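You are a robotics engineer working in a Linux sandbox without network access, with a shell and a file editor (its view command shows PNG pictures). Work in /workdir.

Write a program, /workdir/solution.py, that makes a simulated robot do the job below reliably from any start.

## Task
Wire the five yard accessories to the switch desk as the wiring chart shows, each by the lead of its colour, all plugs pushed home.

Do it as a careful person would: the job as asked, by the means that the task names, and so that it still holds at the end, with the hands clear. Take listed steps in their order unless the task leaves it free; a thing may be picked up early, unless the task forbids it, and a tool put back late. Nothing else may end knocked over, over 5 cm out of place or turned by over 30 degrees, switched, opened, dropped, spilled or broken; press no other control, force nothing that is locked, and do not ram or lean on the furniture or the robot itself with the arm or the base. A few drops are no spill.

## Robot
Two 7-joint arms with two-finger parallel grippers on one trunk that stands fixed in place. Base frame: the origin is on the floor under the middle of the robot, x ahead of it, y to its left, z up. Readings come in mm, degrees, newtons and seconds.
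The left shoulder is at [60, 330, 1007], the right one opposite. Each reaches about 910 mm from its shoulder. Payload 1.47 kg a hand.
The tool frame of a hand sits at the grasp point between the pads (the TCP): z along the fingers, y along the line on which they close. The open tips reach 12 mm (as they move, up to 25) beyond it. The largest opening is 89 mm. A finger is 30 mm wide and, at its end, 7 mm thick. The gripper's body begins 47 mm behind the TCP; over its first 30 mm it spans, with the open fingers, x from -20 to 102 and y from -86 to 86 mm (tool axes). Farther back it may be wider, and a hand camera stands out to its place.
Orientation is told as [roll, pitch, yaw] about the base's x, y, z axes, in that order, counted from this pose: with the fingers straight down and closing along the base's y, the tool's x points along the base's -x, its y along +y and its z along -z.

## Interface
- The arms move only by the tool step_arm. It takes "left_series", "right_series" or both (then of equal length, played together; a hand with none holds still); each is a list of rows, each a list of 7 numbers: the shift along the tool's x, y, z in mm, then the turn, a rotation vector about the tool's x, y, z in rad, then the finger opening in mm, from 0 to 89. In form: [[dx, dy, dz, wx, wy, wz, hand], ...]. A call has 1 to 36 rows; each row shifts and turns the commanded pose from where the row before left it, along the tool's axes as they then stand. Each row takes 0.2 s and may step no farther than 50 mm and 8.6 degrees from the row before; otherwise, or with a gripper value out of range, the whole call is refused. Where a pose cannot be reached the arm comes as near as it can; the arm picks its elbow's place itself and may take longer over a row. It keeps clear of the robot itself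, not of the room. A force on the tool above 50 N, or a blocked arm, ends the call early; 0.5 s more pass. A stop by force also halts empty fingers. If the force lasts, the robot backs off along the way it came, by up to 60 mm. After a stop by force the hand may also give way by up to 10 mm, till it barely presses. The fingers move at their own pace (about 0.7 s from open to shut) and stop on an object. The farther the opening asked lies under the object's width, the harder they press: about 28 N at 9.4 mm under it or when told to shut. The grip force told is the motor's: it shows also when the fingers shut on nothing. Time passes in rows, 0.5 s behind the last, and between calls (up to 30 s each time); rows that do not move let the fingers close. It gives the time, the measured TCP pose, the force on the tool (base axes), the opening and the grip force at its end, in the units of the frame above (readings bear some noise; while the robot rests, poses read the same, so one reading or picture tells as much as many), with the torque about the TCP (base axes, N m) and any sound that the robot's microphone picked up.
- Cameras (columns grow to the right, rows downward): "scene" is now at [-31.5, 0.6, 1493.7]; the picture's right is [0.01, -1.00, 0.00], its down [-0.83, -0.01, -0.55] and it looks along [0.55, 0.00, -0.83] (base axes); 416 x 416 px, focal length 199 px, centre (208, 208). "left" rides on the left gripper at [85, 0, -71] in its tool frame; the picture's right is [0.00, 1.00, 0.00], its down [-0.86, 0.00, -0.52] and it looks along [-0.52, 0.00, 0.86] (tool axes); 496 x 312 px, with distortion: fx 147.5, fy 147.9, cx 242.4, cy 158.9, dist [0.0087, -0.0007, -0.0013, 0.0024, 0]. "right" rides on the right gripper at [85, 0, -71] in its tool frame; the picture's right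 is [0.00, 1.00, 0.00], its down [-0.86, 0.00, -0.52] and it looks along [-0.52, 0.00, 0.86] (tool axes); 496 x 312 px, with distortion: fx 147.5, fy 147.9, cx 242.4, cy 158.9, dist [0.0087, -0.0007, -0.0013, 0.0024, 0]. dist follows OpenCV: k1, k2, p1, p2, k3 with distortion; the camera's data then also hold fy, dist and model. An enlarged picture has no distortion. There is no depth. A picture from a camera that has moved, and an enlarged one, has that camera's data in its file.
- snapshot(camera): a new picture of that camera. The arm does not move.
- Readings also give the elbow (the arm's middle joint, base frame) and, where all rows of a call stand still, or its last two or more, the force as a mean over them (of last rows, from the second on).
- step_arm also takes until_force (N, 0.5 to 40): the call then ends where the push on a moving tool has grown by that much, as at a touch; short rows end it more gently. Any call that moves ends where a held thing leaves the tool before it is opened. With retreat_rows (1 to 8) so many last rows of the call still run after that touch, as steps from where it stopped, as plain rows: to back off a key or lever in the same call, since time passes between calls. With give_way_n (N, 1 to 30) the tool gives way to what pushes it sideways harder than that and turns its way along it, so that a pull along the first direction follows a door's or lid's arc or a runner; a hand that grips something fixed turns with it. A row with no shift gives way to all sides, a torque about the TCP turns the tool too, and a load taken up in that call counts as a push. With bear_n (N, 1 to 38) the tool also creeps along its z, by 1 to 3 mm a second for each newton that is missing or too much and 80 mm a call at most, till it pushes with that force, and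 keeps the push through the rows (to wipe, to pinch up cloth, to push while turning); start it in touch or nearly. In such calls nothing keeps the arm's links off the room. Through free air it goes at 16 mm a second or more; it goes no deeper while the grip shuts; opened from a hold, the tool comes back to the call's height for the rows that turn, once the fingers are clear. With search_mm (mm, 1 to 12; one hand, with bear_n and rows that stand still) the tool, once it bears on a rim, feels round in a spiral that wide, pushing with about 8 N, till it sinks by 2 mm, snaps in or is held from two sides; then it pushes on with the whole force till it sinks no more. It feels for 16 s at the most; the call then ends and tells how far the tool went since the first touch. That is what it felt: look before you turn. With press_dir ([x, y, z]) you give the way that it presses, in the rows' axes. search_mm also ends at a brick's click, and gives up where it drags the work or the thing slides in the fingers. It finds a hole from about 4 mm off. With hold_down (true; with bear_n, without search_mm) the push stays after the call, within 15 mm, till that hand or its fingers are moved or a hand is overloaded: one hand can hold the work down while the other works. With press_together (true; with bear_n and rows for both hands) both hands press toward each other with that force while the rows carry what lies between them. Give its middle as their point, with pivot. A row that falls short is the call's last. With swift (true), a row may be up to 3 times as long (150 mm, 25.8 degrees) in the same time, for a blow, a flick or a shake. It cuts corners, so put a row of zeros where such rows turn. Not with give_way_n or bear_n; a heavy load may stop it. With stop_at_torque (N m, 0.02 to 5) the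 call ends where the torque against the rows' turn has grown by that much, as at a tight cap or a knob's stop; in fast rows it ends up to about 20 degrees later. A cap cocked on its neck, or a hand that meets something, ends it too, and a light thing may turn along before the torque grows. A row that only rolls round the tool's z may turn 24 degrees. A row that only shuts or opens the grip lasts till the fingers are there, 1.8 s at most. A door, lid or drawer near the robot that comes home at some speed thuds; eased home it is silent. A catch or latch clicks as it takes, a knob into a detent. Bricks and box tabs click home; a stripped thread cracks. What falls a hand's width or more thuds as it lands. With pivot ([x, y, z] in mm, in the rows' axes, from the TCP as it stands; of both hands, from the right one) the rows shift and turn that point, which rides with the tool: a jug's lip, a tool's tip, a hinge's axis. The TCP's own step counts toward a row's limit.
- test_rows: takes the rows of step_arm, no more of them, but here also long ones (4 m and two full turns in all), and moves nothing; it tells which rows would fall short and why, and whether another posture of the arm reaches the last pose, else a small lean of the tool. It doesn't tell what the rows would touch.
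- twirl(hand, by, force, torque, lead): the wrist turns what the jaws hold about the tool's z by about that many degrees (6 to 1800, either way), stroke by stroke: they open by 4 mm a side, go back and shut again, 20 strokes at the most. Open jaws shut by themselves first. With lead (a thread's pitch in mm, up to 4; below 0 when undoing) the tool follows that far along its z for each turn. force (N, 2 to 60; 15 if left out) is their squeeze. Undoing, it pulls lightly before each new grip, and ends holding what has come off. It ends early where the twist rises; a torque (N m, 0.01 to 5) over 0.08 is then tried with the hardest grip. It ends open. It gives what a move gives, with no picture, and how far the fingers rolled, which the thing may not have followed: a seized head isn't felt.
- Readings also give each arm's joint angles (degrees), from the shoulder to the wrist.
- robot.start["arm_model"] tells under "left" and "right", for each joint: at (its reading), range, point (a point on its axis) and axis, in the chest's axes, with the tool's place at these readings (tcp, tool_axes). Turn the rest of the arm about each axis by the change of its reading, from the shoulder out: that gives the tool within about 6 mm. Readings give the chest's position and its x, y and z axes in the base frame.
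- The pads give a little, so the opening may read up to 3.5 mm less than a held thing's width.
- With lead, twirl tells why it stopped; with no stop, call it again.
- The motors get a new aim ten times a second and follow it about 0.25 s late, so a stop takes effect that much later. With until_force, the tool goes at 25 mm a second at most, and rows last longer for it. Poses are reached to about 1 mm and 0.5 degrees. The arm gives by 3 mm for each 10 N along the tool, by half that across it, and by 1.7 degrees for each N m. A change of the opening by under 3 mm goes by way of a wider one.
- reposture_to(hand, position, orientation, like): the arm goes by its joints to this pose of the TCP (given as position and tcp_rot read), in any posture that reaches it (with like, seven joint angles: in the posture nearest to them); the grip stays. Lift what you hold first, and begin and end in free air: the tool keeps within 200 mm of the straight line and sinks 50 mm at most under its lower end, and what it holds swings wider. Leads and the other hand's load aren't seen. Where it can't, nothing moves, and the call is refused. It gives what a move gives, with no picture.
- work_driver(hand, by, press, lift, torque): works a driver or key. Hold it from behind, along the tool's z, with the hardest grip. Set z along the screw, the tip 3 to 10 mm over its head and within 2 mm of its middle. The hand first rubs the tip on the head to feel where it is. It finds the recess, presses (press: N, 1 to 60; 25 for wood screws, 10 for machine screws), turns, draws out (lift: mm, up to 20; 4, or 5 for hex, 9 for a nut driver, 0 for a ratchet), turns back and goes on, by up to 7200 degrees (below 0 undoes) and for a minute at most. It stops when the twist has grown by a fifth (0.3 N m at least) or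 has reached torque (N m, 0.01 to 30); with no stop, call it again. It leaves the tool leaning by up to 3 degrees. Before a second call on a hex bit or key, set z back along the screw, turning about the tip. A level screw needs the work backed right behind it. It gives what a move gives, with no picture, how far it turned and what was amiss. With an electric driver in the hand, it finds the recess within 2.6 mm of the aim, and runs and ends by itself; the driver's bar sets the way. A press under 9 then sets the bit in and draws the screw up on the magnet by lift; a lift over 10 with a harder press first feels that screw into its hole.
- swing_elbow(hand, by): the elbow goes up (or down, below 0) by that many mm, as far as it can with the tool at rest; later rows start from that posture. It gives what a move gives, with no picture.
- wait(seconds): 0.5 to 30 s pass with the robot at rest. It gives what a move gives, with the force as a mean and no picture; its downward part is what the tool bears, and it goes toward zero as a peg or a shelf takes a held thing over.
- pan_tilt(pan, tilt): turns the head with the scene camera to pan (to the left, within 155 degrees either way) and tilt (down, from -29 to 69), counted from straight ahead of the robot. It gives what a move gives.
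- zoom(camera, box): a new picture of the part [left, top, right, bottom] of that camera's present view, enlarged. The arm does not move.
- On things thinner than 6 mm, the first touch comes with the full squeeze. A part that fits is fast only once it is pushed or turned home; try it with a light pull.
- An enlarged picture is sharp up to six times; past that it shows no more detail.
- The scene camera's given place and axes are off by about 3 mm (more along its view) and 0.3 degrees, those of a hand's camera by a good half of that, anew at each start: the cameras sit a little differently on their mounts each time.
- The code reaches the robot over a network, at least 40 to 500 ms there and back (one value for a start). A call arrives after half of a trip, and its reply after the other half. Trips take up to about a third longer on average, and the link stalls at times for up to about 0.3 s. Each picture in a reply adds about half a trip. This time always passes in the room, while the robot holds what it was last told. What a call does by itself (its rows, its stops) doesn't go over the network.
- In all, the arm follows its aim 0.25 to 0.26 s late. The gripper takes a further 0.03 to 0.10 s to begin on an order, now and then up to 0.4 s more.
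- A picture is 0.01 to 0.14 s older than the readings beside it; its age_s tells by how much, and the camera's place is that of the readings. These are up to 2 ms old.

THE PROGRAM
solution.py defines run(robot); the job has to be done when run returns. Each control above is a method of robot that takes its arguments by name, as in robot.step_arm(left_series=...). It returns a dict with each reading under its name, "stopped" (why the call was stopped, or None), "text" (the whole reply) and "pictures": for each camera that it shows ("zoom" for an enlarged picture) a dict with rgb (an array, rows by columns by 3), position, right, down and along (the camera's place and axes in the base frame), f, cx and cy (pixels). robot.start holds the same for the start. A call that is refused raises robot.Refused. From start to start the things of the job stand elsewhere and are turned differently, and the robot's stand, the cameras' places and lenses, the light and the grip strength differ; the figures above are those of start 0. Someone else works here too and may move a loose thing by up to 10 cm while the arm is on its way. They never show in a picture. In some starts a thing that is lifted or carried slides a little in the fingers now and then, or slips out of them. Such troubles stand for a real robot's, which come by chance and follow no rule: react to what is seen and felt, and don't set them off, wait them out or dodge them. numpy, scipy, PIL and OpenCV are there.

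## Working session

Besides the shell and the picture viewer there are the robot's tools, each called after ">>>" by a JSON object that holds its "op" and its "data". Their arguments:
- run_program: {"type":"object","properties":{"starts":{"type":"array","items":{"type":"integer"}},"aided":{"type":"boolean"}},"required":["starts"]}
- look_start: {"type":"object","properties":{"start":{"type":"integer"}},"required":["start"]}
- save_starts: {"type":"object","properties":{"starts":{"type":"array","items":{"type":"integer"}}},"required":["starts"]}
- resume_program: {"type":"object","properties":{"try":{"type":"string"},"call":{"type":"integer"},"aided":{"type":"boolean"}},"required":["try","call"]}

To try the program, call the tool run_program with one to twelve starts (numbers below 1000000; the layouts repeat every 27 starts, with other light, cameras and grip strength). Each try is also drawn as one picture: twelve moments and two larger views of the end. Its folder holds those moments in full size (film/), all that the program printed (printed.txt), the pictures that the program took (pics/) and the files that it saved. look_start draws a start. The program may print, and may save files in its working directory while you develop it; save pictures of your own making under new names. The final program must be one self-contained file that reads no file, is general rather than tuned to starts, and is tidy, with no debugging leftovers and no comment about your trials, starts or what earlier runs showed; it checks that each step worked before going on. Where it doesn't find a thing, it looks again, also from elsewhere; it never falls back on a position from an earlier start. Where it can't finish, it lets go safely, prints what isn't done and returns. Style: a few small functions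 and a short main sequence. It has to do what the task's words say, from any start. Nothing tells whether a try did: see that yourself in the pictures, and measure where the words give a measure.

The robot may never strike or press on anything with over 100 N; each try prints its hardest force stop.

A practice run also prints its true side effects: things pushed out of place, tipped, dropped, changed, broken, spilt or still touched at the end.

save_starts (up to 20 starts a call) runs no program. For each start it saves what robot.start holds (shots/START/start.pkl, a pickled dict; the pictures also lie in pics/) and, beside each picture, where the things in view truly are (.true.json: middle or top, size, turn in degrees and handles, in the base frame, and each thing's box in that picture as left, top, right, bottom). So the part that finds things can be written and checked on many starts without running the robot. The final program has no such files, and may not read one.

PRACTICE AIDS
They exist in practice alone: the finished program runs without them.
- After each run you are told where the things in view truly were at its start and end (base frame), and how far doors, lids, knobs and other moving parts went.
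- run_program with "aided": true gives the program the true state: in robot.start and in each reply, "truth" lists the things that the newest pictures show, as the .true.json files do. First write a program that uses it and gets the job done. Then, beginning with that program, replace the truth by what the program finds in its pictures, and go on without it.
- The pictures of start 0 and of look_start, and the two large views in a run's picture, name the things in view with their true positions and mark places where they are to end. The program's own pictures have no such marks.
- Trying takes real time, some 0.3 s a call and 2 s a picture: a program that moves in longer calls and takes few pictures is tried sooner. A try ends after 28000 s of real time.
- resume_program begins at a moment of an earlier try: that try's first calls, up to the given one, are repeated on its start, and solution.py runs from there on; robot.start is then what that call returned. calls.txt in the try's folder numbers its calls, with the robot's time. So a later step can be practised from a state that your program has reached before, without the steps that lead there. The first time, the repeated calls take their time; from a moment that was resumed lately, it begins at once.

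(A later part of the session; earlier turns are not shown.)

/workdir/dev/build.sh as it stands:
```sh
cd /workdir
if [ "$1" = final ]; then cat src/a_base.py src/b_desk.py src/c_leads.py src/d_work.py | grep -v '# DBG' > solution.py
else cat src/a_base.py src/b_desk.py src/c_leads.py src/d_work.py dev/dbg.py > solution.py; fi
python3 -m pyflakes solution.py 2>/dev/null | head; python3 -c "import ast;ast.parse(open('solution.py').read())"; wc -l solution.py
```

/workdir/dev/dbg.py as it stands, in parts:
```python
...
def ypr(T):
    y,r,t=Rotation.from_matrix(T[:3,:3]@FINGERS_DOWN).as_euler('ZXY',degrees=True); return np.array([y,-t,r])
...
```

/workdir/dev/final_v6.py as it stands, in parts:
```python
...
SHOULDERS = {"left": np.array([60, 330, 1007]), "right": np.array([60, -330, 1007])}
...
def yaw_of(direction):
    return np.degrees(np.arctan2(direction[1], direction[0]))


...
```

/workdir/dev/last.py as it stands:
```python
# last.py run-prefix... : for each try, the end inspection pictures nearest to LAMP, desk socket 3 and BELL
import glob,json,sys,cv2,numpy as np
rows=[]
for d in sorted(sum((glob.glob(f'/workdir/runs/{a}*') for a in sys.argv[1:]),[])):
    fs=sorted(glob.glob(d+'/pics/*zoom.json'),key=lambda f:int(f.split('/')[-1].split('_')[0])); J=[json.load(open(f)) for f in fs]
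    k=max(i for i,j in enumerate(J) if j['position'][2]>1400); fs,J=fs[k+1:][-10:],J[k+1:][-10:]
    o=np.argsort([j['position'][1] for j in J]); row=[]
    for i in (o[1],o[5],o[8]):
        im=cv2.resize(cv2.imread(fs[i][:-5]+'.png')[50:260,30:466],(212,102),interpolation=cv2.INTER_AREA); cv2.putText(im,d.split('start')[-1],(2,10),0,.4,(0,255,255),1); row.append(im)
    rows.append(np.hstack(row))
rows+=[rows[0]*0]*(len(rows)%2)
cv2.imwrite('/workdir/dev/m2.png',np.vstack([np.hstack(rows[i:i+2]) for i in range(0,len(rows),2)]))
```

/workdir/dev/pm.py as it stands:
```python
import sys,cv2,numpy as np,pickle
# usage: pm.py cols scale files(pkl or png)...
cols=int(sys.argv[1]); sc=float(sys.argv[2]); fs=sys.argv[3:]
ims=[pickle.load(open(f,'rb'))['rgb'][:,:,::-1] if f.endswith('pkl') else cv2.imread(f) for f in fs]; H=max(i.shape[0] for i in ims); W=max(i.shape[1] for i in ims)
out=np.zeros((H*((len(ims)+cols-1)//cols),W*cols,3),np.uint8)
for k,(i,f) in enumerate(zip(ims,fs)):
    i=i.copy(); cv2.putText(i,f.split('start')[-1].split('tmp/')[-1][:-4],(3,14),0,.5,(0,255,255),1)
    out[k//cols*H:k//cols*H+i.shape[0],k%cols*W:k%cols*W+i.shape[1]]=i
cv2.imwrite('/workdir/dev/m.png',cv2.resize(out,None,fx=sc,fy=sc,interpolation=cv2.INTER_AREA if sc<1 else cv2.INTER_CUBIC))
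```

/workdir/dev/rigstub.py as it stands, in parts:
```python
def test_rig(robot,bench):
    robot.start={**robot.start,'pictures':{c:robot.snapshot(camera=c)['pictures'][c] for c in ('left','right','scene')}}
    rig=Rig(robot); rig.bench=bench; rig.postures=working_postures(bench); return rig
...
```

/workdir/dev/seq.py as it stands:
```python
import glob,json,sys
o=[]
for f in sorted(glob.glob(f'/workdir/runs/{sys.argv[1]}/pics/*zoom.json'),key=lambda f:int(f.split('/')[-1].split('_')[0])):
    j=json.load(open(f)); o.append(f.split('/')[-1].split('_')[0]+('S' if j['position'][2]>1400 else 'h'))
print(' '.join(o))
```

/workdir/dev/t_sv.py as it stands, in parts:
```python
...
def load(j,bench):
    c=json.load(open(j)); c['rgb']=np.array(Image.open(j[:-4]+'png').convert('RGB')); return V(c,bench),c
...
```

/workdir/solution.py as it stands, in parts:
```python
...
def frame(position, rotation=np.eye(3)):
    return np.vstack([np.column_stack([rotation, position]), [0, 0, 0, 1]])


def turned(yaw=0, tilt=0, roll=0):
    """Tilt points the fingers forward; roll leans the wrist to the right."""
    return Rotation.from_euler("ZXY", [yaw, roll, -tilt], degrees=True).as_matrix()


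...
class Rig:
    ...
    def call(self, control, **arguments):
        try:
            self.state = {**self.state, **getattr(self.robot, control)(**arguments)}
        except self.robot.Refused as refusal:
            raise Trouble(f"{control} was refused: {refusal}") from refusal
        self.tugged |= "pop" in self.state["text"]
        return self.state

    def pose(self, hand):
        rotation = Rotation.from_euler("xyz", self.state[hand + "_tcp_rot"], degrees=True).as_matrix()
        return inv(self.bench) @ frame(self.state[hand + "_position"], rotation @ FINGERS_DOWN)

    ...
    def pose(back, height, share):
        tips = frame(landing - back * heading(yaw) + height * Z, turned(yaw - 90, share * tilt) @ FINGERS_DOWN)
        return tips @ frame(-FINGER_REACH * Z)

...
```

```bash
cd /workdir && python3 dev/last.py 054; python3 dev/seq.py 054_start1132; ls runs/054_start1132 runs/054_start1132/film; awk '{printf "%s:%s:%s ", $1,$2,substr($4,1,4)}' runs/054_start1132/calls.txt | fold -w 250 | head -n 60
```

```text
011h 016h 021h 029h 035h 040h 043S 044S 045S 046S 047S 051h 056h 061h 066h 068S 072h 078h 099S 100S 104h 109h 113h 118h 124h 139h 143S 144S 148h 152h 157h 161h 167h 182h 186S 187S 191h 195h 199h 204h 210h 225h 228S 229S 232h 237h 241h 245h 251h 266h 269S 270S 273h 277h 282h 286h 292h 310h 314S 315S 318h 322h 326h 330h 339S 340S 343h 347h 352h 356h 366S 367S 370h 374h 378h 382h 384S 388h 397h 414h 416h 418h 420h 430h 432h 442h 445h 456h 458h 470h 473S 474S 477h 482h 487h 491h 497h 516h 519S 520S 523h 527h 532h 536h 544h 560h 564S 565S 568h 572h 576h 580h 590h 606h 610S 611S 621h 637h 641S 642S 661h 676h 681S 682S 703h 718h 724h 727h 729h 731h 733h 738h 740h 742h 749h 751h
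runs/054_start1132:
calls.txt
film
film.png
pics
printed.txt
solution.py

runs/054_start1132/film:
00_0s.png
01_35s.png
02_84s.png
03_139s.png
04_206s.png
05_316s.png
06_471s.png
07_675s.png
08_963s.png
09_1129s.png
10_1319s.png
11_1511s.png
1:2.6:step 2:4.1:repo 3:7.3:step 4:8.6:pan_ 5:8.8:snap 6:11.1:pan_ 7:11.3:snap 8:11.6:test 9:14.8:step 10:15.0:zoom 11:18.4:step 12:18.5:test 13:22.2:step 14:22.4:zoom 15:26.4:step 16:26.5:test 17:30.6:step 18:30.8:zoom 19:34.8:step 20:37.8:step 21:4
0.8:repo 22:41.0:test 23:43.8:step 24:43.9:zoom 25:47.1:step 26:48.5:repo 27:48.7:test 28:51.8:step 29:52.0:zoom 30:55.3:step 31:55.5:test 32:58.8:step 33:58.9:zoom 34:62.1:step 35:63.4:zoom 36:63.9:zoom 37:65.0:zoom 38:66.7:zoom 39:67.0:zoom 40:78.4
:test 41:81.3:step 42:81.5:zoom 43:84.5:step 44:84.7:test 45:88.3:step 46:88.5:zoom 47:92.5:step 48:92.7:test 49:94.9:step 50:95.1:zoom 51:97.5:step 52:97.7:test 53:100.1:step 54:100.3:zoom 55:102.6:step 56:130.9:zoom 57:133.2:test 58:136.2:step 59:1
36.4:zoom 60:139.4:step 61:140.4:test 62:143.0:step 63:145.7:step 64:145.9:zoom 65:147.5:step 66:148.4:step 67:150.7:step 68:152.0:step 69:153.2:step 70:154.5:step 71:158.6:step 72:166.4:step 73:168.5:step 74:170.2:wait 75:177.3:step 76:178.6:step 77
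:180.2:step 78:181.7:step 79:183.8:step 80:185.8:repo 81:186.0:zoom 82:186.3:zoom 83:195.3:test 84:198.3:step 85:198.5:zoom 86:201.7:step 87:201.8:test 88:206.3:step 89:206.5:zoom 90:211.0:step 91:211.2:test 92:214.2:step 93:214.4:zoom 94:217.6:step 
95:217.7:test 96:220.6:step 97:220.8:zoom 98:223.7:step 99:252.8:test 100:256.3:step 101:257.7:step 102:257.9:zoom 103:262.8:step 104:264.1:step 105:265.4:step 106:267.5:step 107:268.8:step 108:269.7:step 109:270.6:step 110:271.4:step 111:274.7:step 
112:277.2:step 113:278.5:step 114:280.0:step 115:280.9:step 116:281.0:zoom 117:282.8:step 118:286.4:step 119:286.6:zoom 120:286.9:zoom 121:298.3:test 122:301.2:step 123:301.4:zoom 124:304.4:step 125:304.6:test 126:309.0:step 127:309.2:zoom 128:313.1:
step 129:313.3:test 130:316.3:step 131:316.5:zoom 132:318.9:step 133:319.1:test 134:321.3:step 135:321.5:zoom 136:324.4:step 137:349.3:test 138:352.6:step 139:353.9:step 140:354.1:zoom 141:358.8:step 142:359.7:step 143:361.0:step 144:362.3:step 145:3
65.0:step 146:366.3:step 147:367.1:step 148:368.0:step 149:371.6:step 150:373.4:step 151:374.7:step 152:376.4:step 153:377.4:step 154:377.5:zoom 155:379.2:step 156:381.9:step 157:383.1:repo 158:383.3:zoom 159:383.6:zoom 160:392.4:test 161:395.3:step 
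162:395.4:zoom 163:398.6:step 164:398.8:test 165:403.2:step 166:403.4:zoom 167:407.3:step 168:407.5:test 169:410.6:step 170:410.8:zoom 171:413.2:step 172:413.4:test 173:415.6:step 174:415.8:zoom 175:418.7:step 176:445.8:test 177:449.8:step 178:451.9:
step 179:452.0:zoom 180:456.0:step 181:457.3:step 182:458.2:step 183:459.5:step 184:462.8:step 185:464.1:step 186:464.9:step 187:465.8:step 188:469.1:step 189:471.2:step 190:472.5:step 191:474.5:step 192:475.6:step 193:475.7:zoom 194:477.4:step 195:4
80.6:step 196:480.8:zoom 197:481.1:zoom 198:490.6:test 199:493.5:step 200:493.7:zoom 201:496.7:step 202:496.8:test 203:500.7:step 204:500.9:zoom 205:504.8:step 206:505.0:test 207:508.0:step 208:508.2:zoom 209:511.4:step 210:511.6:test 211:514.4:step 
212:514.6:zoom 213:516.9:step 214:543.6:test 215:548.4:step 216:550.4:step 217:550.6:zoom 218:554.9:step 219:556.2:step 220:557.5:step 221:559.5:step 222:560.8:step 223:561.7:step 224:562.6:step 225:563.5:step 226:566.8:step 227:569.5:step 228:570.8:
step 229:572.0:step 230:572.9:step 231:573.1:zoom 232:574.8:step 233:578.8:step 234:579.0:zoom 235:579.3:zoom 236:587.3:test 237:590.1:step 238:590.3:zoom 239:593.3:step 240:593.5:test 241:598.0:step 242:598.1:zoom 243:601.9:step 244:602.1:test 245:6
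04.4:step 246:604.6:zoom 247:607.7:step 248:607.9:test 249:610.8:step 250:611.0:zoom 251:613.9:step 252:633.1:test 253:637.7:step 254:639.8:step 255:640.0:zoom 256:644.0:step 257:644.9:step 258:645.8:step 259:647.2:step 260:648.5:step 261:651.2:step 
262:652.5:step 263:654.2:step 264:655.1:step 265:656.1:step 266:657.0:step 267:658.0:step 268:661.3:step 269:663.7:step 270:665.0:step 271:666.3:step 272:667.3:step 273:667.5:zoom 274:669.9:step 275:675.1:step 276:675.3:zoom 277:675.6:zoom 278:681.9:
test 279:684.9:step 280:685.1:zoom 281:688.1:step 282:688.2:test 283:692.9:step 284:693.1:zoom 285:697.0:step 286:697.2:test 287:700.2:step 288:700.4:zoom 289:703.5:step 290:703.7:test 291:705.8:step 292:706.0:zoom 293:708.3:step 294:730.3:test 295:7
36.1:step 296:737.6:step 297:739.7:step 298:744.0:step 299:745.5:repo 300:745.7:zoom 301:746.0:zoom 302:752.5:test 303:755.4:step 304:755.6:zoom 305:758.7:step 306:758.9:test 307:762.6:step 308:762.8:zoom 309:767.3:step 310:767.5:test 311:770.5:step 
312:770.7:zoom 313:773.9:step 314:774.1:test 315:776.9:step 316:777.1:zoom 317:780.0:step 318:781.9:repo 319:798.9:test 320:803.9:step 321:805.4:step 322:806.7:step 323:811.0:step 324:812.5:repo 325:812.7:zoom 326:813.0:zoom 327:820.6:test 328:823.5:
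step 329:823.7:zoom 330:826.8:step 331:827.0:test 332:831.4:step 333:831.6:zoom 334:836.1:step 335:836.3:test 336:838.6:step 337:838.8:zoom 338:841.4:step 339:841.6:test 340:844.4:step 341:844.6:zoom 342:846.8:step 343:867.7:zoom 344:870.4:test 345:8
74.3:step 346:874.5:zoom 347:878.2:step 348:879.5:test 349:879.7:test 350:879.9:test 351:886.2:repo 352:886.4:test 353:889.1:step 354:890.2:step 355:890.4:zoom 356:892.0:step 357:892.9:step 358:895.1:step 359:896.4:step 360:897.5:step 361:898.8:step 
362:899.7:step 363:902.6:step 364:903.9:step 365:905.2:step 366:906.7:step 367:909.9:step 368:913.7:repo 369:918.2:step 370:919.6:step 371:919.8:zoom 372:921.2:step 373:921.4:zoom 374:922.9:step 375:923.1:zoom 376:925.9:step 377:926.1:zoom 378:930.7:
step 379:931.6:step 380:932.9:step 381:934.2:step 382:936.5:step 383:938.7:step 384:940.0:step 385:941.5:step 386:943.2:step 387:943.4:zoom 388:944.9:step 389:945.1:zoom 390:949.3:step 391:950.2:step 392:951.5:step 393:952.8:step 394:954.9:step 395:9
57.1:step 396:958.4:step 397:959.9:step 398:960.9:step 399:961.1:zoom 400:963.4:step 401:963.6:zoom 402:968.5:step 403:969.4:step 404:970.7:step 405:971.6:step 406:972.9:step 407:974.9:step 408:976.8:step 409:978.1:step 410:979.6:step 411:980.6:step 
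412:980.8:zoom 413:982.3:step 414:982.5:zoom 415:986.5:step 416:987.4:step 417:988.3:step 418:989.6:step 419:990.5:step 420:991.8:step 421:993.7:step 422:995.4:step 423:997.6:step 424:999.1:step 425:1000.0:step 426:1000.2:zoom 427:1001.8:step 428:100
4.5:step 429:1004.7:zoom 430:1005.0:zoom 431:1011.1:test 432:1014.0:step 433:1014.2:zoom 434:1017.3:step 435:1017.5:test 436:1021.9:step 437:1022.1:zoom 438:1025.9:step 439:1031.5:repo 440:1031.7:test 441:1034.0:step 442:1034.2:zoom 443:1036.6:step 4
44:1036.8:test 445:1039.6:step 446:1039.8:zoom 447:1042.7:step 448:1066.4:test 449:1070.2:step 450:1071.5:step 451:1071.7:zoom 452:1076.5:step 453:1077.4:step 454:1078.3:step 455:1079.2:step 456:1080.5:step 457:1081.4:step 458:1082.3:step 459:1083.6:
step 460:1086.0:step 461:1087.3:step 462:1088.2:step 463:1089.1:step 464:1090.0:step 465:1093.3:step 466:1095.4:step 467:1096.7:step 468:1098.2:step 469:1099.1:step 470:1099.2:zoom 471:1100.9:step 472:1104.5:step 473:1104.7:zoom 474:1105.0:zoom 475:1
113.0:test 476:1116.1:step 477:1116.3:zoom 478:1119.3:step 479:1119.5:test 480:1123.9:step 481:1124.2:zoom 482:1128.8:step 483:1128.9:test 484:1131.6:step 485:1131.8:zoom 486:1134.1:step 487:1134.3:test 488:1136.5:step 489:1136.7:zoom 490:1139.0:step
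 491:1161.0:test 492:1161.2:test 493:1161.4:test 494:1161.6:test 495:1164.1:step 496:1165.4:step 497:1165.5:zoom 498:1169.5:step 499:1170.4:step 500:1171.7:step 501:1173.0:step 502:1177.0:step 503:1178.3:step 504:1179.2:step 505:1180.1:step 506:1181.
0:step 507:1184.0:step 508:1185.5:step 509:1187.2:step 510:1188.5:step 511:1189.5:step 512:1189.7:zoom 513:1191.4:step 514:1194.3:step 515:1196.8:repo 516:1197.0:zoom 517:1197.3:zoom 518:1203.2:test 519:1206.0:step 520:1206.2:zoom 521:1209.4:step 522
:1209.5:test 523:1213.4:step 524:1213.6:zoom 525:1217.4:step 526:1217.5:test 527:1219.8:step 528:1220.0:zoom 529:1222.4:step 530:1222.6:test 531:1224.8:step 532:1225.0:zoom 533:1227.2:step 534:1243.3:test 535:1243.5:test 536:1243.7:test 537:1249.4:re
po 538:1249.5:test 539:1252.0:step 540:1253.5:step 541:1253.6:zoom 542:1257.7:step 543:1258.5:step 544:1259.8:step 545:1260.7:step 546:1261.6:step 547:1262.9:step 548:1266.7:step 549:1268.0:step 550:1268.9:step 551:1269.8:step 552:1273.0:step 553:127
4.8:step 554:1276.2:step 555:1277.8:step 556:1278.8:step 557:1279.0:zoom 558:1280.8:step 559:1283.9:step 560:1285.3:repo 561:1285.5:zoom 562:1285.8:zoom 563:1291.9:test 564:1292.1:test 565:1292.3:test 566:1297.9:repo 567:1298.1:test 568:1298.3:test 5
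69:1298.5:test 570:1301.7:step 571:1303.1:step 572:1303.3:zoom 573:1308.4:step 574:1309.3:step 575:1310.2:step 576:1311.5:step 577:1312.8:step 578:1315.6:step 579:1316.9:step 580:1317.8:step 581:1318.7:step 582:1321.9:step 583:1323.3:step 584:1324.7:
step 585:1326.1:step 586:1327.2:step 587:1327.4:zoom 588:1329.1:step 589:1332.2:step 590:1334.9:repo 591:1335.1:zoom 592:1335.4:zoom 593:1339.0:test 594:1339.2:test 595:1339.4:test 596:1345.0:repo 597:1345.2:test 598:1345.4:test 599:1345.6:test 600:1
345.8:test 601:1346.0:test 602:1346.2:test 603:1351.8:repo 604:1352.0:test 605:1352.2:test 606:1352.4:test 607:1358.0:repo 608:1358.2:test 609:1360.3:step 610:1361.7:step 611:1361.9:zoom 612:1366.0:step 613:1366.9:step 614:1368.2:step 615:1369.0:step
 616:1370.3:step 617:1375.5:step 618:1376.8:step 619:1377.7:step 620:1378.6:step 621:1381.8:step 622:1383.4:step 623:1384.7:step 624:1386.2:step 625:1387.2:step 626:1387.4:zoom 627:1389.2:step 628:1392.1:step 629:1393.9:repo 630:1394.1:zoom 631:1394.
4:zoom 632:1397.7:test 633:1397.9:test 634:1398.1:test 635:1403.8:repo 636:1404.0:test 637:1404.2:test 638:1404.3:test 639:1404.5:test 640:1404.7:test 641:1404.9:test 642:1410.6:repo 643:1410.8:test 644:1411.0:test 645:1411.1:test 646:1416.8:repo 647
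:1417.0:test 648:1417.2:test 649:1417.4:test 650:1420.2:step 651:1421.7:step 652:1421.8:zoom 653:1426.6:step 654:1427.4:step 655:1428.7:step 656:1429.6:step 657:1430.9:step 658:1434.5:step 659:1436.0:step 660:1436.9:step 661:1437.8:step 662:1441.0:st
ep 663:1442.6:step 664:1443.9:step 665:1445.4:step 666:1447.0:step 667:1447.2:zoom 668:1449.6:step 669:1452.7:step 670:1455.4:repo 671:1459.3:step 672:1460.7:step 673:1460.9:zoom 674:1463.1:step 675:1463.3:zoom 676:1464.9:step 677:1465.0:zoom 678:146
6.7:step 679:1466.8:zoom 680:1468.5:step 681:1468.6:zoom 682:1470.2:step 683:1473.1:step 684:1476.9:step 685:1478.2:step 686:1478.4:zoom 687:1480.5:step 688:1480.7:zoom 689:1482.3:step 690:1482.5:zoom 691:1484.9:step 692:1488.0:step 693:1490.7:repo 6
94:1496.4:repo 695:1500.1:step 696:1502.1:step 697:1502.3:zoom 698:1503.9:step 699:1504.1:zoom 700:1506.5:step 701:1509.6:step 702:1510.9:repo 
```

View /workdir/runs/054_start1132/film.png

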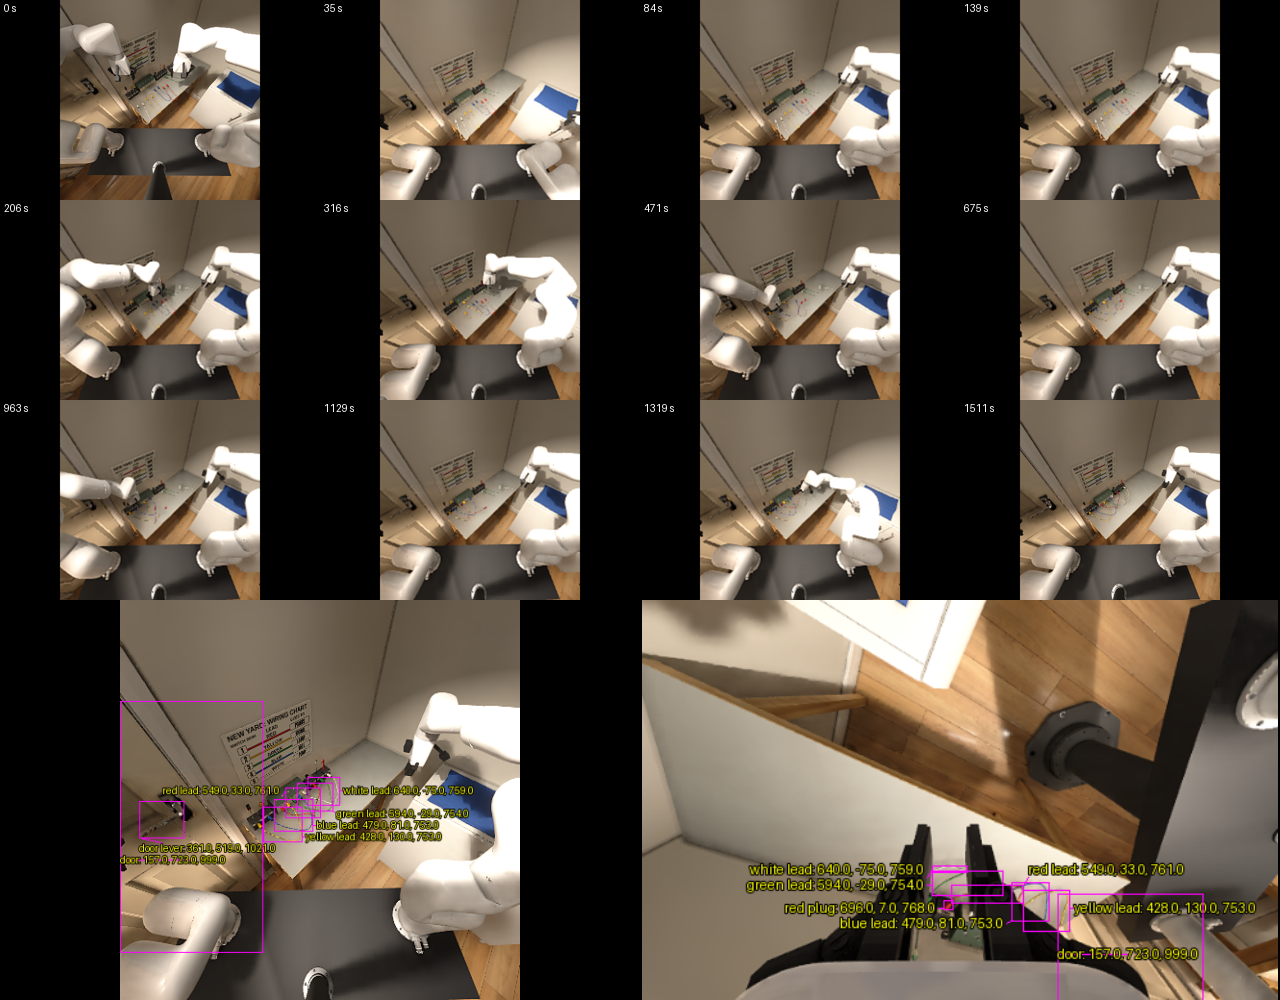

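```bash
cd /workdir && cat dev/rigstub.py; cat dev/x11.py; cat dev/dbg.py | head -n 80; ls dev; P=runs/054_start1132/pics; python3 dev/pm.py 3 0.9 $P/269_zoom.png $P/314_zoom.png $P/339_zoom.png $P/322_zoom.png $P/326_zoom.png $P/397_zoom.png
```

```text
def test_rig(robot,bench):
    robot.start={**robot.start,'pictures':{c:robot.snapshot(camera=c)['pictures'][c] for c in ('left','right','scene')}}
    rig=Rig(robot); rig.bench=bench; rig.postures=working_postures(bench); return rig
WIRING=dict(red=[76,-152],yellow=[212,38],green=[0,-212],blue=[152,-38],white=[-76,-272])
def run(robot):
    rig=test_rig(robot,frame([597.5,123.7,740],turned(45)))
    seated={y:Seat(seated_plug(c,y),Grip(rig.postures[0],hold_for(8),plug_frame(seated_plug(c,y)))) for c,ys in WIRING.items() for y in ys if y in (212,38,152,-38,76)}
    wire_loose_plugs(rig,WIRING,seated); rig.tugged=True; inspect(rig,seated); final(rig,WIRING,seated)

import pickle, glob
np.set_printoptions(suppress=True,precision=1,linewidth=200)
def log(*a): print(*a,file=open('log.txt','a'))
def dump(name,view,**extra):
    pickle.dump(dict(view._asdict(),**extra),open(name+'.pkl','wb'))
def ypr(T):
    y,r,t=Rotation.from_matrix(T[:3,:3]@FINGERS_DOWN).as_euler('ZXY',degrees=True); return np.array([y,-t,r])
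CALLS=[0]
def trace_call(rig,control,args):
    CALLS[0]+=1; s=rig.state
    h=next((h for h in HANDS if h+'_series' in args or args.get('hand')==h),None)
    if h is None or control=='test_rows': return
    extra=[l for l in s['text'].split('\n') if not l.startswith(('left_','right_','chest','head','t:')) and 'joints allow' not in l]
    el=(inv(rig.bench)@[*s[h+'_elbow'],1])[:3]
    print(CALLS[0],round(s['t'],1),control,h,rig.pose(h)[:3,3],ypr(rig.pose(h)),'F',rig.bench[:3,:3].T@s[h+'_ft_force'],'gap',s[h+'_finger_gap'],'J',np.round(s[h+'_joint angles']),'el',el.round(),s['stopped'],extra,file=open('moves.txt','a'))
    if 'leant' in s['text'] or 'passed its limit' in s['text'] or 'blocked' in s['text']: log('  CONTACT',CALLS[0],extra)
    if any(w in s['text'] for w in('pop','thud','click')): log('  HEARD',round(s['t']),extra)
def true_plugs(rig):
    T=rig.state.get('truth')
    if not T: return []
    T=T['things'] if isinstance(T,dict) else T; yb=np.degrees(np.arctan2(rig.bench[1,0],rig.bench[0,0]))
    return [(t['name'].split()[0],(inv(rig.bench)@[*t['centre'],1])[:3],(t['yaw']-yb)%180-90,t.get('tilt',90)) for t in T if t['name'].endswith('plug')]
def nearest(rig,colour,place):
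    return min((t for t in true_plugs(rig) if t[0]==colour),key=lambda t:norm(t[1]-place),default=None)
def num(p): return f"{p}{len(glob.glob(p+'*.pkl')):02}"
def dump_scan(rig,view,y): dump(num('scan'),view,y=y,truth=true_plugs(rig),t=rig.state['t'])
def check_scan(rig,views,moves):
    o=[]; n=num('scan')
    for v,y,_ in views: dump_scan(rig,v,y)
    for p,y in moves:
        t=nearest(rig,p.colour,p.place); e=''
        if t and (norm(t[1]-p.place)>14 or abs((p.yaw-t[2]+90)%180-90)>15): e=f' BAD{t[1:]}'
        o.append(f"{p.colour[0]}({p.place[0]:.0f},{p.place[1]:.0f},{p.yaw:.0f}|{p.score:.1f}){e}")
    log(f"{n} t={rig.state['t']:.0f}",' '.join(o))
def dump_sight(rig,view,plug,found):
    n=num('sight'); dump(n,view,plug=tuple(plug),truth=true_plugs(rig)); t=nearest(rig,plug.colour,plug.place)
    f=[p for p in found if norm(p.place-plug.place)<22][:1]
    log(' ',n,*[f"off {p.place-plug.place} {p.yaw-plug.yaw:.0f} score {p.score:.2f}"+(f" err {p.place-t[1]} {(p.yaw-t[2]+90)%180-90:.0f} tilt {t[3]}" if t else '') for p in f])
def note_hold(rig,hand,plug,hold): log('  hold',hold[:3,3],rig.opening(hand))
def note_pre(rig,hand,home):
    T=rig.pose(hand); v=rig.look(hand,(T@[-12,0,22,1])[:3],45); ts=[t for t in true_plugs(rig)]
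    t=min(ts,key=lambda t:norm(t[1]-(T@[-10,0,22,1])[:3]),default=None); n=num('pre'); dump(n,v,tcp=T,home=home,truth=t)
    log(' ',n,T[:3,3]-home[:3,3],ypr(T),t)
def film(rig,name): dump(num(name),rig.look('scene',[-140,-50,60],420))
def final(rig,wiring,seated):
    film(rig,'end'); ts=true_plugs(rig); bad=[]
    for c,ys in wiring.items():
        for y in ys:
            if not any(t[0]==c and norm(t[1]-[-12.5,y,28])<3.6 for t in ts): bad.append((c,round(y),nearest(rig,c,np.array([-12.5,y,28]))))
    log('RESULT t',round(rig.state['t']),'seated',len(seated),'bad',bad if ts else '?')
brief.sh
build.sh
dbg.py
final_v1.py
final_v2.py
final_v3.py
final_v4.py
final_v5.py
final_v6.py
kin.py
last.py
ld.py
lib.py
light.py
m.png
m2.png
mont.py
ov.py
pm.py
rigstub.py
seq.py
sub.py
t_cond.py
t_d2.py
t_desk.py
t_det.py
t_fit.py
t_fit2.py
t_plug.py
t_ring.py
t_ring2.py
t_sv.py
t_sv2.py
x1.py
x10.py
x11.py
x2.py
x3.py
x4.py
x5.py
x6.py
x7.py
x8.py
x9.py
```

View /workdir/dev/m.png

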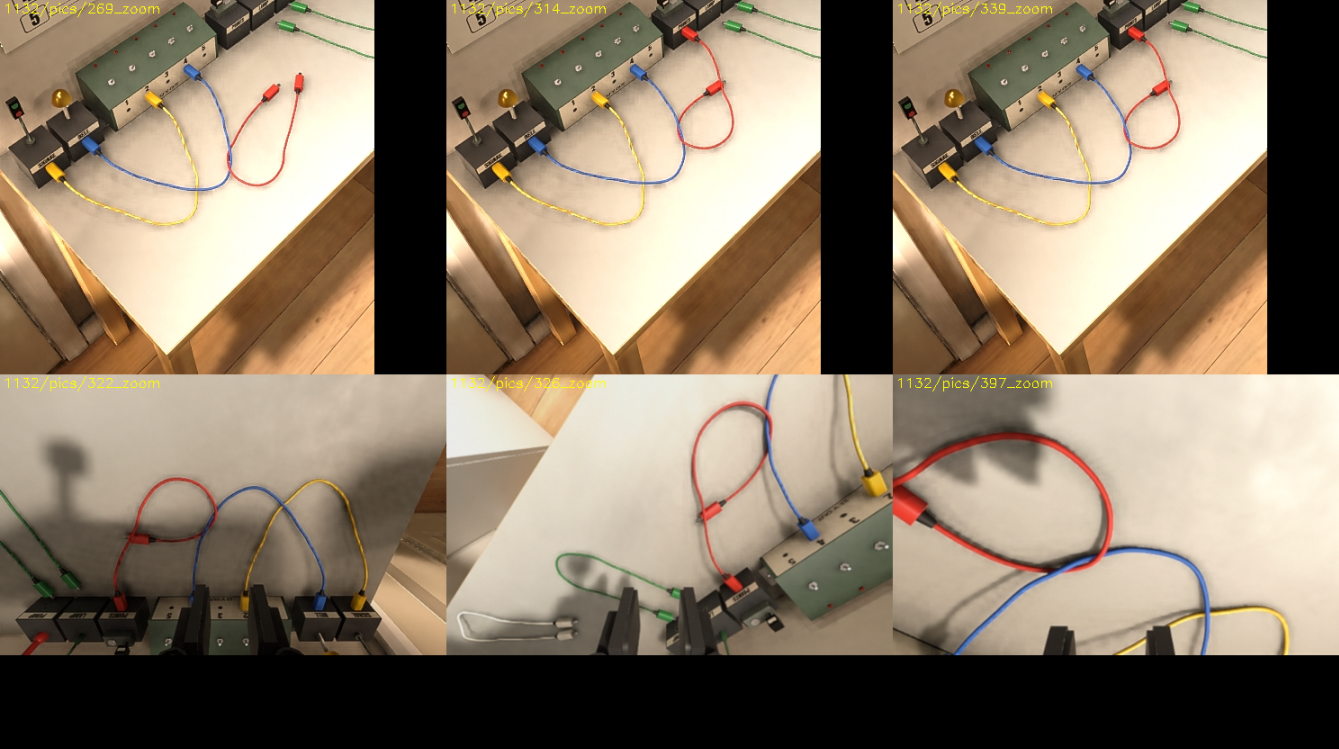

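```bash
cd /workdir && cat dev/kin.py | head -n 60; cat > dev/x12.py <<'E'
def run(robot):
    s=robot.start
    print(s['text'])
    rig=test_rig(robot,frame([597.5,123.7,740],turned(45)))
    print(rig.pose('left')[:3,3],ypr(rig.pose('left')),(inv(rig.bench)@[*s['left_elbow'],1])[:3])
    rig.call('pan_tilt',pan=45.,tilt=40.)
    rig.call('snapshot',camera='scene')
    rig.call('zoom',camera='scene',box=[60,60,356,356])
E
bash dev/build.sh; cat dev/rigstub.py dev/x12.py >> solution.py
```

```text
import numpy as np,pickle
from scipy.spatial.transform import Rotation as Rot
from scipy.optimize import least_squares
M=pickle.load(open('/workdir/shots/0/start.pkl','rb'))['arm_model']
def fk(h,q):
    m=M[h]; R=np.eye(3); t=np.zeros(3); pts=[]
    for i in range(7):
        p=np.array(m['point'][i]); a=np.array(m['axis'][i]); pts.append(R@p+t+[0,0,1007])
        Ri=Rot.from_rotvec(a*np.radians(q[i]-m['at'][i])).as_matrix()
        t=R@(p-Ri@p)+t; R=R@Ri
    return R@np.array(m['tcp'])+t+[0,0,1007],R@np.array(m['tool_axes']).T,pts
def ik(h,p,R,q0=None):
    m=M[h]; lo,hi=np.array(m['range']).T; q0=np.array(m['at'] if q0 is None else q0)
    def f(q):
        pp,RR,_=fk(h,q); return np.r_[pp-p,300*Rot.from_matrix(RR@R.T).as_rotvec(),0.003*(q-q0)]
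    r=least_squares(f,q0,bounds=(lo,hi)); return r.x,np.linalg.norm(r.fun[:6])
1177 solution.py
```

>>> {"op": "resume_program", "data": {"try": "054_start1132", "call": 296}}

```text
start 1132: the program ran to its end; ended at 741 s after 6 calls; force stops 0; side effects: none; picture: runs/055_start1132/film.png
truly, at the start (base frame, mm): red lead middle [502.0, -118.0, 744.0]; red plug middle [581.0, -43.0, 746.0], turned 122.0 degrees; red plug middle [612.0, -82.0, 746.0], turned 122.0 degrees; yellow lead middle [367.0, 40.0, 743.0]; yellow plug middle [447.0, 121.0, 746.0], turned 122.0 degrees; yellow plug middle [475.0, 77.0, 746.0], turned 122.0 degrees; green lead middle [710.0, -178.0, 743.0]; green plug middle [734.0, -67.0, 746.0], turned 155.0 degrees; green plug middle [781.0, -90.0, 746.0], turned 155.0 degrees; blue lead middle [488.0, -44.0, 744.0]; blue plug middle [551.0, 51.0, 746.0], turned 136.0 degrees; blue plug middle [586.0, 15.0, 746.0], turned 125.0 degrees; white lead middle [274.0, 131.0, 742.0]; white plug middle [363.0, 201.0, 746.0], turned 115.0 degrees; white plug middle [385.0, 154.0, 746.0], turned 115.0 degrees; door lever middle [361.0, 519.0, 1021.0], turned to -0.0 degrees (shut 0.0, open 40.0)
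truly, at the end (base frame, mm): red lead middle [561.0, -19.0, 750.0]; red plug middle [599.0, -31.0, 746.0], turned 38.0 degrees; red plug middle [696.0, 7.0, 768.0], turned 135.0 degrees; yellow lead middle [428.0, 130.0, 753.0]; yellow plug middle [439.0, 265.0, 768.0], turned 135.0 degrees; yellow plug middle [562.0, 142.0, 768.0], turned 135.0 degrees; green lead middle [710.0, -178.0, 743.0]; green plug middle [734.0, -67.0, 746.0], turned 155.0 degrees; green plug middle [781.0, -90.0, 746.0], turned 155.0 degrees; blue lead middle [482.0, 79.0, 753.0]; blue plug middle [481.0, 222.0, 768.0], turned 135.0 degrees; blue plug middle [615.0, 88.0, 768.0], turned 135.0 degrees; white lead middle [813.0, -374.0, 746.0]; white plug middle [796.0, -263.0, 746.0], turned -174.0 degrees; white plug middle [828.0, -270.0, 746.0], turned -167.0 degrees; dusting cloth middle [543.0, -785.0, 803.0], its own corners [[780.0, -788.0, 803.0], [553.0, -557.0, 804.0], [318.0, -780.0, 803.0], [545.0, -1010.0, 805.0]], 100% lying open
truly, parts that move: door lever turns from 0 (shut) to 40 (open) degrees: -0 at the start, -0 to -0 on the way, -0 at the end
t: 737.6
left_position: [587.0, -24.8, 845.5]
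left_tcp_rot: [0.4, -8.0, -55.3]
left_ft_force: [-0.6, 0.8, -0.3]
left_ft_torque: [0.02, 0.0, -0.02]
left_finger_gap: 22.1
left_grasp_force: 0.1
left_joint angles: [165.2, -60.8, -109.1, 88.8, -60.9, 66.2, -170.1]
left_elbow: [330.0, 348.6, 1134.5]
right_position: [556.2, -397.9, 1006.5]
right_tcp_rot: [0.0, -0.1, -42.3]
right_ft_force: [0.3, -0.6, -0.2]
right_ft_torque: [-0.04, 0.03, -0.04]
right_finger_gap: 22.3
right_grasp_force: 0.0
right_joint angles: [-19.0, 4.7, 11.7, 104.9, -1.1, 70.4, -144.6]
right_elbow: [135.5, -345.0, 1295.3]
left joints allow a turn about the tool's z of: [10.0, -350.0]
the left forearm leant on something, up to 18 N
chest position: [-0.5, -0.4, 1006.9]
chest axes: [[1.0, 0.0, 0.0003], [0.0, 1.0, 0.0004], [-0.0003, -0.0004, 1.0]]
head pan, tilt: [-1.3, 50.0]
stops so far: 1
stopped in row 3 (left hand): the arm was blocked (forearm on something outside); the commanded pose is now the measured one
[-112.4  -97.6  105.5] [-100.2    8.     0.4] [-30.1 348.2 394.5]
```

```bash
cd /workdir && cp dev/final_v6.py solution.py && ls runs/055_start1132/pics | tail -n 12; P=runs/055_start1132/pics; python3 dev/pm.py 2 1.5 $(ls $P/*scene.png | tail -n 1) $(ls $P/*zoom.png | tail -n 1)
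```

```text
338_left.json
338_left.png
339_right.json
339_right.png
340_scene.json
340_scene.png
342_scene.json
342_scene.png
343_zoom.json
343_zoom.png
```

View /workdir/dev/m.png

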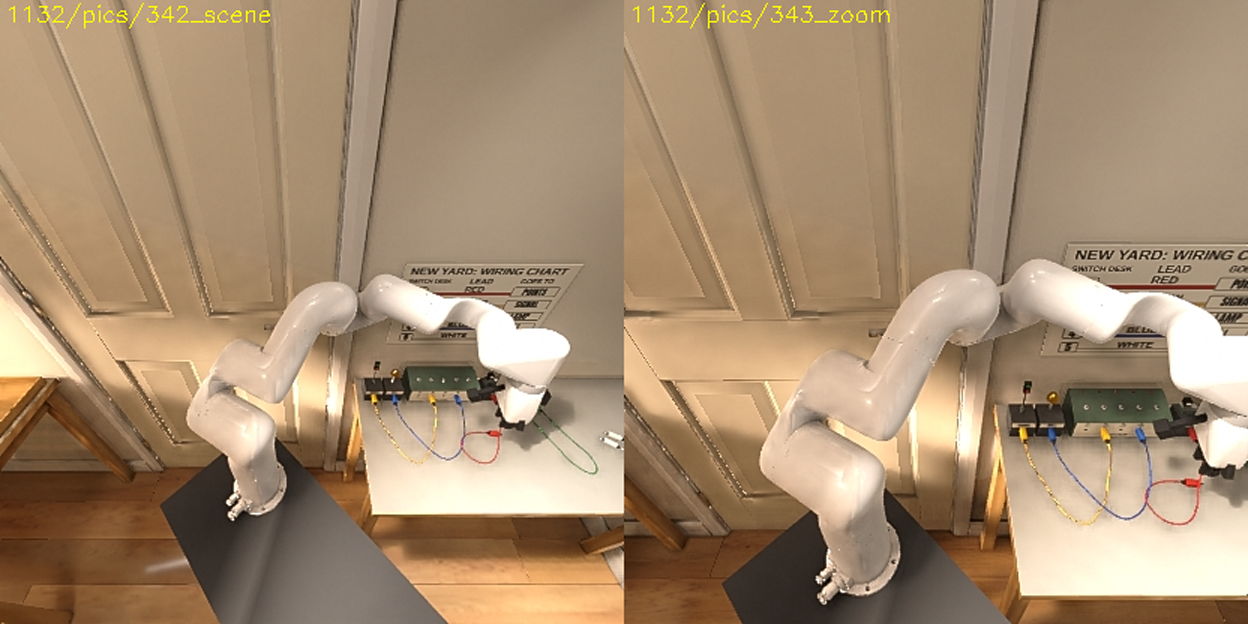

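```bash
cd /workdir && ls runs/*/moves.txt | wc -l; ls -d runs/0[3-5]*/ | wc -l; grep -l "leant" runs/*/moves.txt | tr '\n' ' '; tail -n 3 $(ls runs/*/moves.txt | tail -n 1) | cut -c1-250; python3 - <<'E'
import pickle
M=pickle.load(open('/workdir/shots/0/start.pkl','rb'))['arm_model']
for h in M: print(h,M[h]['range'],M[h]['at'])
E
```

```text
67
92
runs/022_start33/moves.txt 447 1409.3 step_arm right [-64.7  -0.1 201.2] [0.1 8.3 0.1] F [-0.7  0.6  0.2] gap 22.2 J [ 47.  28. -10.  86.   7.  58. 170.] el [-516.   55.  503.] None []
448 1412.8 step_arm right [-401.1 -341.7  269. ] [26.7 -0.3  0.3] F [-0.2 -0.6 -0.5] gap 22.2 J [ 17.   5. -26. 104.   2.  71.  98.] el [-647.    4.  554.] None []
449 1414.3 reposture_to right [-402.8 -342.   266.7] [26.6  0.2 -0.2] F [-0.7  0.8  0.3] gap 22.2 J [ -4.   4.  -5. 105.   0.  70. 100.] el [-656.    1.  555.] None []
left [[-175.0, 175.0], [-116.0, 118.0], [-175.0, 175.0], [-3.0, 181.0], [-175.0, 175.0], [-95.0, 178.0], [-175.0, 175.0]] [63.53, -27.64, -24.63, 119.21, -11.17, 86.31, -137.84]
right [[-175.0, 175.0], [-116.0, 118.0], [-175.0, 175.0], [-3.0, 181.0], [-175.0, 175.0], [-95.0, 178.0], [-175.0, 175.0]] [58.46, -25.14, -20.91, 120.82, -8.79, 82.93, -139.53]
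```

```bash
cd /workdir && cat > dev/mv.py <<'E'
import glob,re,numpy as np
def load(pattern='runs/*/moves.txt',first=20):
    out=[]
    for f in sorted(glob.glob('/workdir/'+pattern)):
        run=f.split('/')[-2]
        if int(run[:3])<first: continue
        for l in open(f):
            m=re.match(r'(\d+) ([\d.]+) (\w+) (left|right) \[(.*?)\] \[(.*?)\] F \[(.*?)\] gap (\S+) J \[(.*?)\] el \[(.*?)\] (.*)',l)
            if m:
                a=lambda i:np.array(m[i].split(),float)
                out.append(dict(run=run,n=int(m[1]),ctl=m[3],hand=m[4],p=a(5),ypr=a(6),J=a(9),el=a(10),rest=m[11]))
    return out
E
python3 - <<'E'
exec(open('/workdir/dev/mv.py').read())
D=load(first=25); print(len(D),len({d['run'] for d in D}))
np.set_printoptions(suppress=True,precision=0,linewidth=200)
L=[d for d in D if d['hand']=='left' and d['p'][1]<300 and d['p'][2]<260 and d['p'][0]>-300]
for lo in range(-120,100,10):
    S=[d for d in L if lo<=d['ypr'][0]<lo+10]
    if S:
        e=np.array([d['el'][0] for d in S]); j=np.array([d['J'][6] for d in S]); w=S[e.argmax()]
        print(lo,len(S),'elx',np.percentile(e,[0,50,95,100]),'j7',np.percentile(j,[0,50,100]),'worst',w['run'],w['n'],w['p'],w['ypr'],w['J'],w['el'])
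R=[d for d in D if d['hand']=='right' and d['p'][2]<400]
e=np.array([d['el'] for d in R]); print(e.min(0),e.max(0))
for d in D:
    if 'leant' in d['rest']: print(d['run'],d['n'],d['hand'],d['p'],d['ypr'],d['J'],d['el'],d['rest'][:120])
E
```

```text
4242 49
-100 4 elx [-93. -88. -87. -87.] j7 [-168. -167. -167.] worst 031_start43 245 [-113. -171.   30.] [-93.  20.   0.] [ 153.  -62. -120.  100.  -68.   39. -167.] [-87. 301. 381.]
-90 2 elx [-144. -124. -105. -103.] j7 [-169. -168. -167.] worst 031_start43 241 [-111. -167.   98.] [-90.  20.  -0.] [ 149.  -55. -114.  102.  -61.   44. -167.] [-103.  321.  417.]
-80 16 elx [-235. -216. -184. -184.] j7 [-176. -172. -160.] worst 031_start43 218 [ -90. -200.   29.] [-76.   8.   0.] [   5.   51.   25.   82.  -26.   44. -174.] [-184.  216.  415.]
-70 24 elx [-277. -221. -210. -209.] j7 [-175. -162. -150.] worst 050_start1085 140 [-157.   54.   30.] [-66.   8.   0.] [  34.   18.    2.  133.   -7.   21. -159.] [-209.  386.  530.]
-60 34 elx [-282. -231. -181. -181.] j7 [-166. -142. -128.] worst 025_start37 125 [ -53. -120.   63.] [-50.   8.  -0.] [  35.   44.   -6.   82.    1.   46. -155.] [-181.  288.  438.]
-50 32 elx [-238. -226. -184. -183.] j7 [-155. -134. -126.] worst 025_start37 123 [ -51. -117.  100.] [-50.   8.   0.] [  34.   41.   -5.   82.   -1.   50. -154.] [-183.  298.  456.]
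-40 37 elx [-293. -213. -202. -194.] j7 [-160. -136. -122.] worst 026_start36 59 [-62.  50.  30.] [-30.   8.  -0.] [  34.   22.   -8.  127.   -6.   25. -132.] [-194.  372.  517.]
-30 92 elx [-327. -210. -180. -158.] j7 [-174. -109.  -90.] worst 025_start37 104 [-36. -81.  30.] [-23.   8.   0.] [  27.   43.    2.   90.  -12.   42. -122.] [-158.  298.  446.]
-20 39 elx [-315. -185. -158. -156.] j7 [-131. -115.  -99.] worst 026_start40 84 [-61. -21.  30.] [-17.   8.   0.] [  21.   33.    8.  107.  -19.   37. -109.] [-156.  335.  483.]
-10 581 elx [-394. -194. -142. -104.] j7 [-135. -105.  -68.] worst 026_start36 230 [-28.  -1.  52.] [-0.  8.  0.] [ -1.  34.  30. 107. -34.  46. -87.] [-104.  366.  484.]
0 599 elx [-396. -203. -147. -110.] j7 [-134. -102.  -67.] worst 026_start36 226 [-41.  -0.  52.] [-0.  8. -0.] [ -0.  33.  30. 108. -34.  45. -85.] [-110.  368.  490.]
10 53 elx [-297. -185. -150. -148.] j7 [-89. -79. -60.] worst 025_start37 178 [-139. -105.   30.] [16.  8. -0.] [ 22.  50.  25.  80. -32.  58. -62.] [-148.  282.  419.]
20 70 elx [-484. -190. -127. -119.] j7 [-86. -11.  -6.] worst 044_start1082 18 [-83.   9. 102.] [ 26.  30. -29.] [ -9.  30.  55. 121. -81.  62.  -6.] [-119.  386.  508.]
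30 2 elx [-345. -328. -314. -312.] j7 [-71. -70. -70.] worst 040_start122 62 [-115.  144.   97.] [37.  8.  1.] [ 28.  25.  30. 109. -26.  52. -71.] [-312.  465.  510.]
[-773. -330.  311.] [-234.  121.  567.]
```

```bash
cd /workdir && grep leant runs/022_start33/moves.txt | cut -c1-300; python3 - <<'E'
exec(open('/workdir/dev/mv.py').read())
import importlib.util,sys
sp=importlib.util.spec_from_file_location('s','/workdir/dev/final_v6.py'); s=importlib.util.module_from_spec(sp); sp.loader.exec_module(s)
np.set_printoptions(suppress=True,precision=0,linewidth=200)
D=load(first=25)
B={12:(0,71),21:(0,71),23:(-35,35),24:(-35,35),3:(-35,106),16:(0,141)}
def bench(run):
    l=int(run.split('start')[1])%27
    if l in(14,20): return s.frame([509.5,-235,740])
    dx,dy=B.get(l,(0,0)); return s.frame([597.5+dx,123.7+dy,740],s.turned(45))
C=np.array([[x,y,-47,1] for x in(-20,102) for y in(-70,70)])
rows=[];tw=[]
for d in D:
    T=s.frame(d['p'],s.turned(*d['ypr'])@s.FINGERS_DOWN)
    if d['p'][1]>400: continue
    c=(T@C.T).T; low=c[c[:,2]<140]
    if len(low): rows.append((low[:,0].max(),d))
    if d['hand']=='left':
        P=bench(d['run'])@T; tw.append(((s.yaw_of(-P[:3,0])-s.yaw_of(P[:3,3]-s.SHOULDERS['left'])+100)%360-100,d))
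rows.sort(key=lambda r:-r[0]); seen=set()
for v,d in rows:
    k=(d['run'],d['n']//15)
    if k in seen: continue
    seen.add(k); print('body',round(v),d['run'],d['n'],d['hand'],d['p'],d['ypr'])
    if len(seen)>11: break
for lo in range(-30,130,10):
    S=[d for t,d in tw if lo<=t<lo+10]
    if S: print('twist',lo,len(S),'elbow x',np.percentile([d['el'][0] for d in S],[0,50,100]),'j7',np.percentile([d['J'][6] for d in S],[0,50,100]),sorted({d['run'] for d in S})[:4])
E
```

```text
87 146.5 reposture_to left [-159.9  404.4  194.6] [-28.  -61.7  20.6] F [ 0.1  1.1 -0.4] gap 21.9 J [  79.  -20.  -76.  140.    0.  106. -135.] el [-143.  573.  547.] stopped (left hand): the force on the tool passed its limit at 50 N (the readings are from after the stop); the commanded pose is now
body 17 025_start37 235 right [ -43. -268.   40.] [-57.  20.  -0.]
body 17 044_start1085 33 right [-27. -88. 118.] [-31.  22. -25.]
body 17 045_start1085 33 right [-26. -88. 116.] [-30.  22. -25.]
body 17 026_start39 182 left [ -26. -186.   41.] [-27.   8.  -0.]
body 15 031_start42 179 right [ -42. -171.   40.] [-43.   8.  -0.]
body 15 031_start42 180 right [ -43. -171.   40.] [-43.   8.   0.]
body 14 045_start1084 33 right [-30. -88. 114.] [-30.  22. -25.]
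body 14 040_start116 33 right [-29. -88. 115.] [-30.  22. -25.]
body 14 040_start122 32 right [-30. -91. 112.] [-30.  22. -25.]
body 13 040_start109 32 right [-30. -89. 109.] [-30.  22. -26.]
body 13 040_start140 33 right [-31. -91. 111.] [-30.  22. -25.]
body 13 042_start122 32 right [-31. -90. 112.] [-30.  22. -25.]
twist -30 5 elbow x [-103.  -90.  -87.] j7 [-168. -167. -167.] ['031_start43']
twist -20 1 elbow x [-144. -144. -144.] j7 [-169. -169. -169.] ['031_start43']
twist -10 6 elbow x [-221. -189. -184.] j7 [-176. -174. -174.] ['031_start43']
twist 0 11 elbow x [-264. -218. -215.] j7 [-175. -166. -166.] ['026_start39', '031_start43', '049_start1085']
twist 10 33 elbow x [-327. -256. -209.] j7 [-175. -159.  -99.] ['026_start39', '031_start41', '031_start43', '036_start16']
twist 20 42 elbow x [-293. -232. -181.] j7 [-160. -150.  -96.] ['025_start37', '026_start39', '031_start42', '031_start43']
twist 30 102 elbow x [-387. -222. -178.] j7 [-174. -129.  -90.] ['025_start34', '025_start35', '025_start36', '025_start37']
twist 40 121 elbow x [-366. -253. -158.] j7 [-140. -126.  -77.] ['025_start37', '026_start36', '026_start39', '026_start40']
twist 50 223 elbow x [-396. -222. -156.] j7 [-130. -111.  -74.] ['025_start34', '025_start35', '025_start37', '026_start36']
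twist 60 532 elbow x [-390. -190. -104.] j7 [-123. -103.  -67.] ['025_start34', '025_start35', '025_start36', '025_start37']
twist 70 308 elbow x [-324. -179. -126.] j7 [-112.  -99.  -78.] ['025_start34', '025_start35', '025_start37', '026_start36']
twist 80 106 elbow x [-312. -199. -141.] j7 [-102.  -85.  -70.] ['025_start34', '025_start35', '026_start36', '026_start38']
twist 90 44 elbow x [-484. -192. -148.] j7 [-104.  -72.  -10.] ['025_start34', '025_start35', '025_start37', '026_start38']
twist 100 16 elbow x [-301. -208. -147.] j7 [-72. -54.  -6.] ['025_start34', '026_start36', '026_start38', '026_start39']
twist 110 35 elbow x [-228. -181. -119.] j7 [-12.  -9.  -6.] ['025_start34', '025_start35', '025_start36', '025_start37']
```

```bash
cd /workdir && P=runs/054_start1132/pics; python3 dev/pm.py 2 1.3 $P/011_zoom.png $P/016_zoom.png $P/029_zoom.png $P/040_zoom.png
```

```text
(no output)
```

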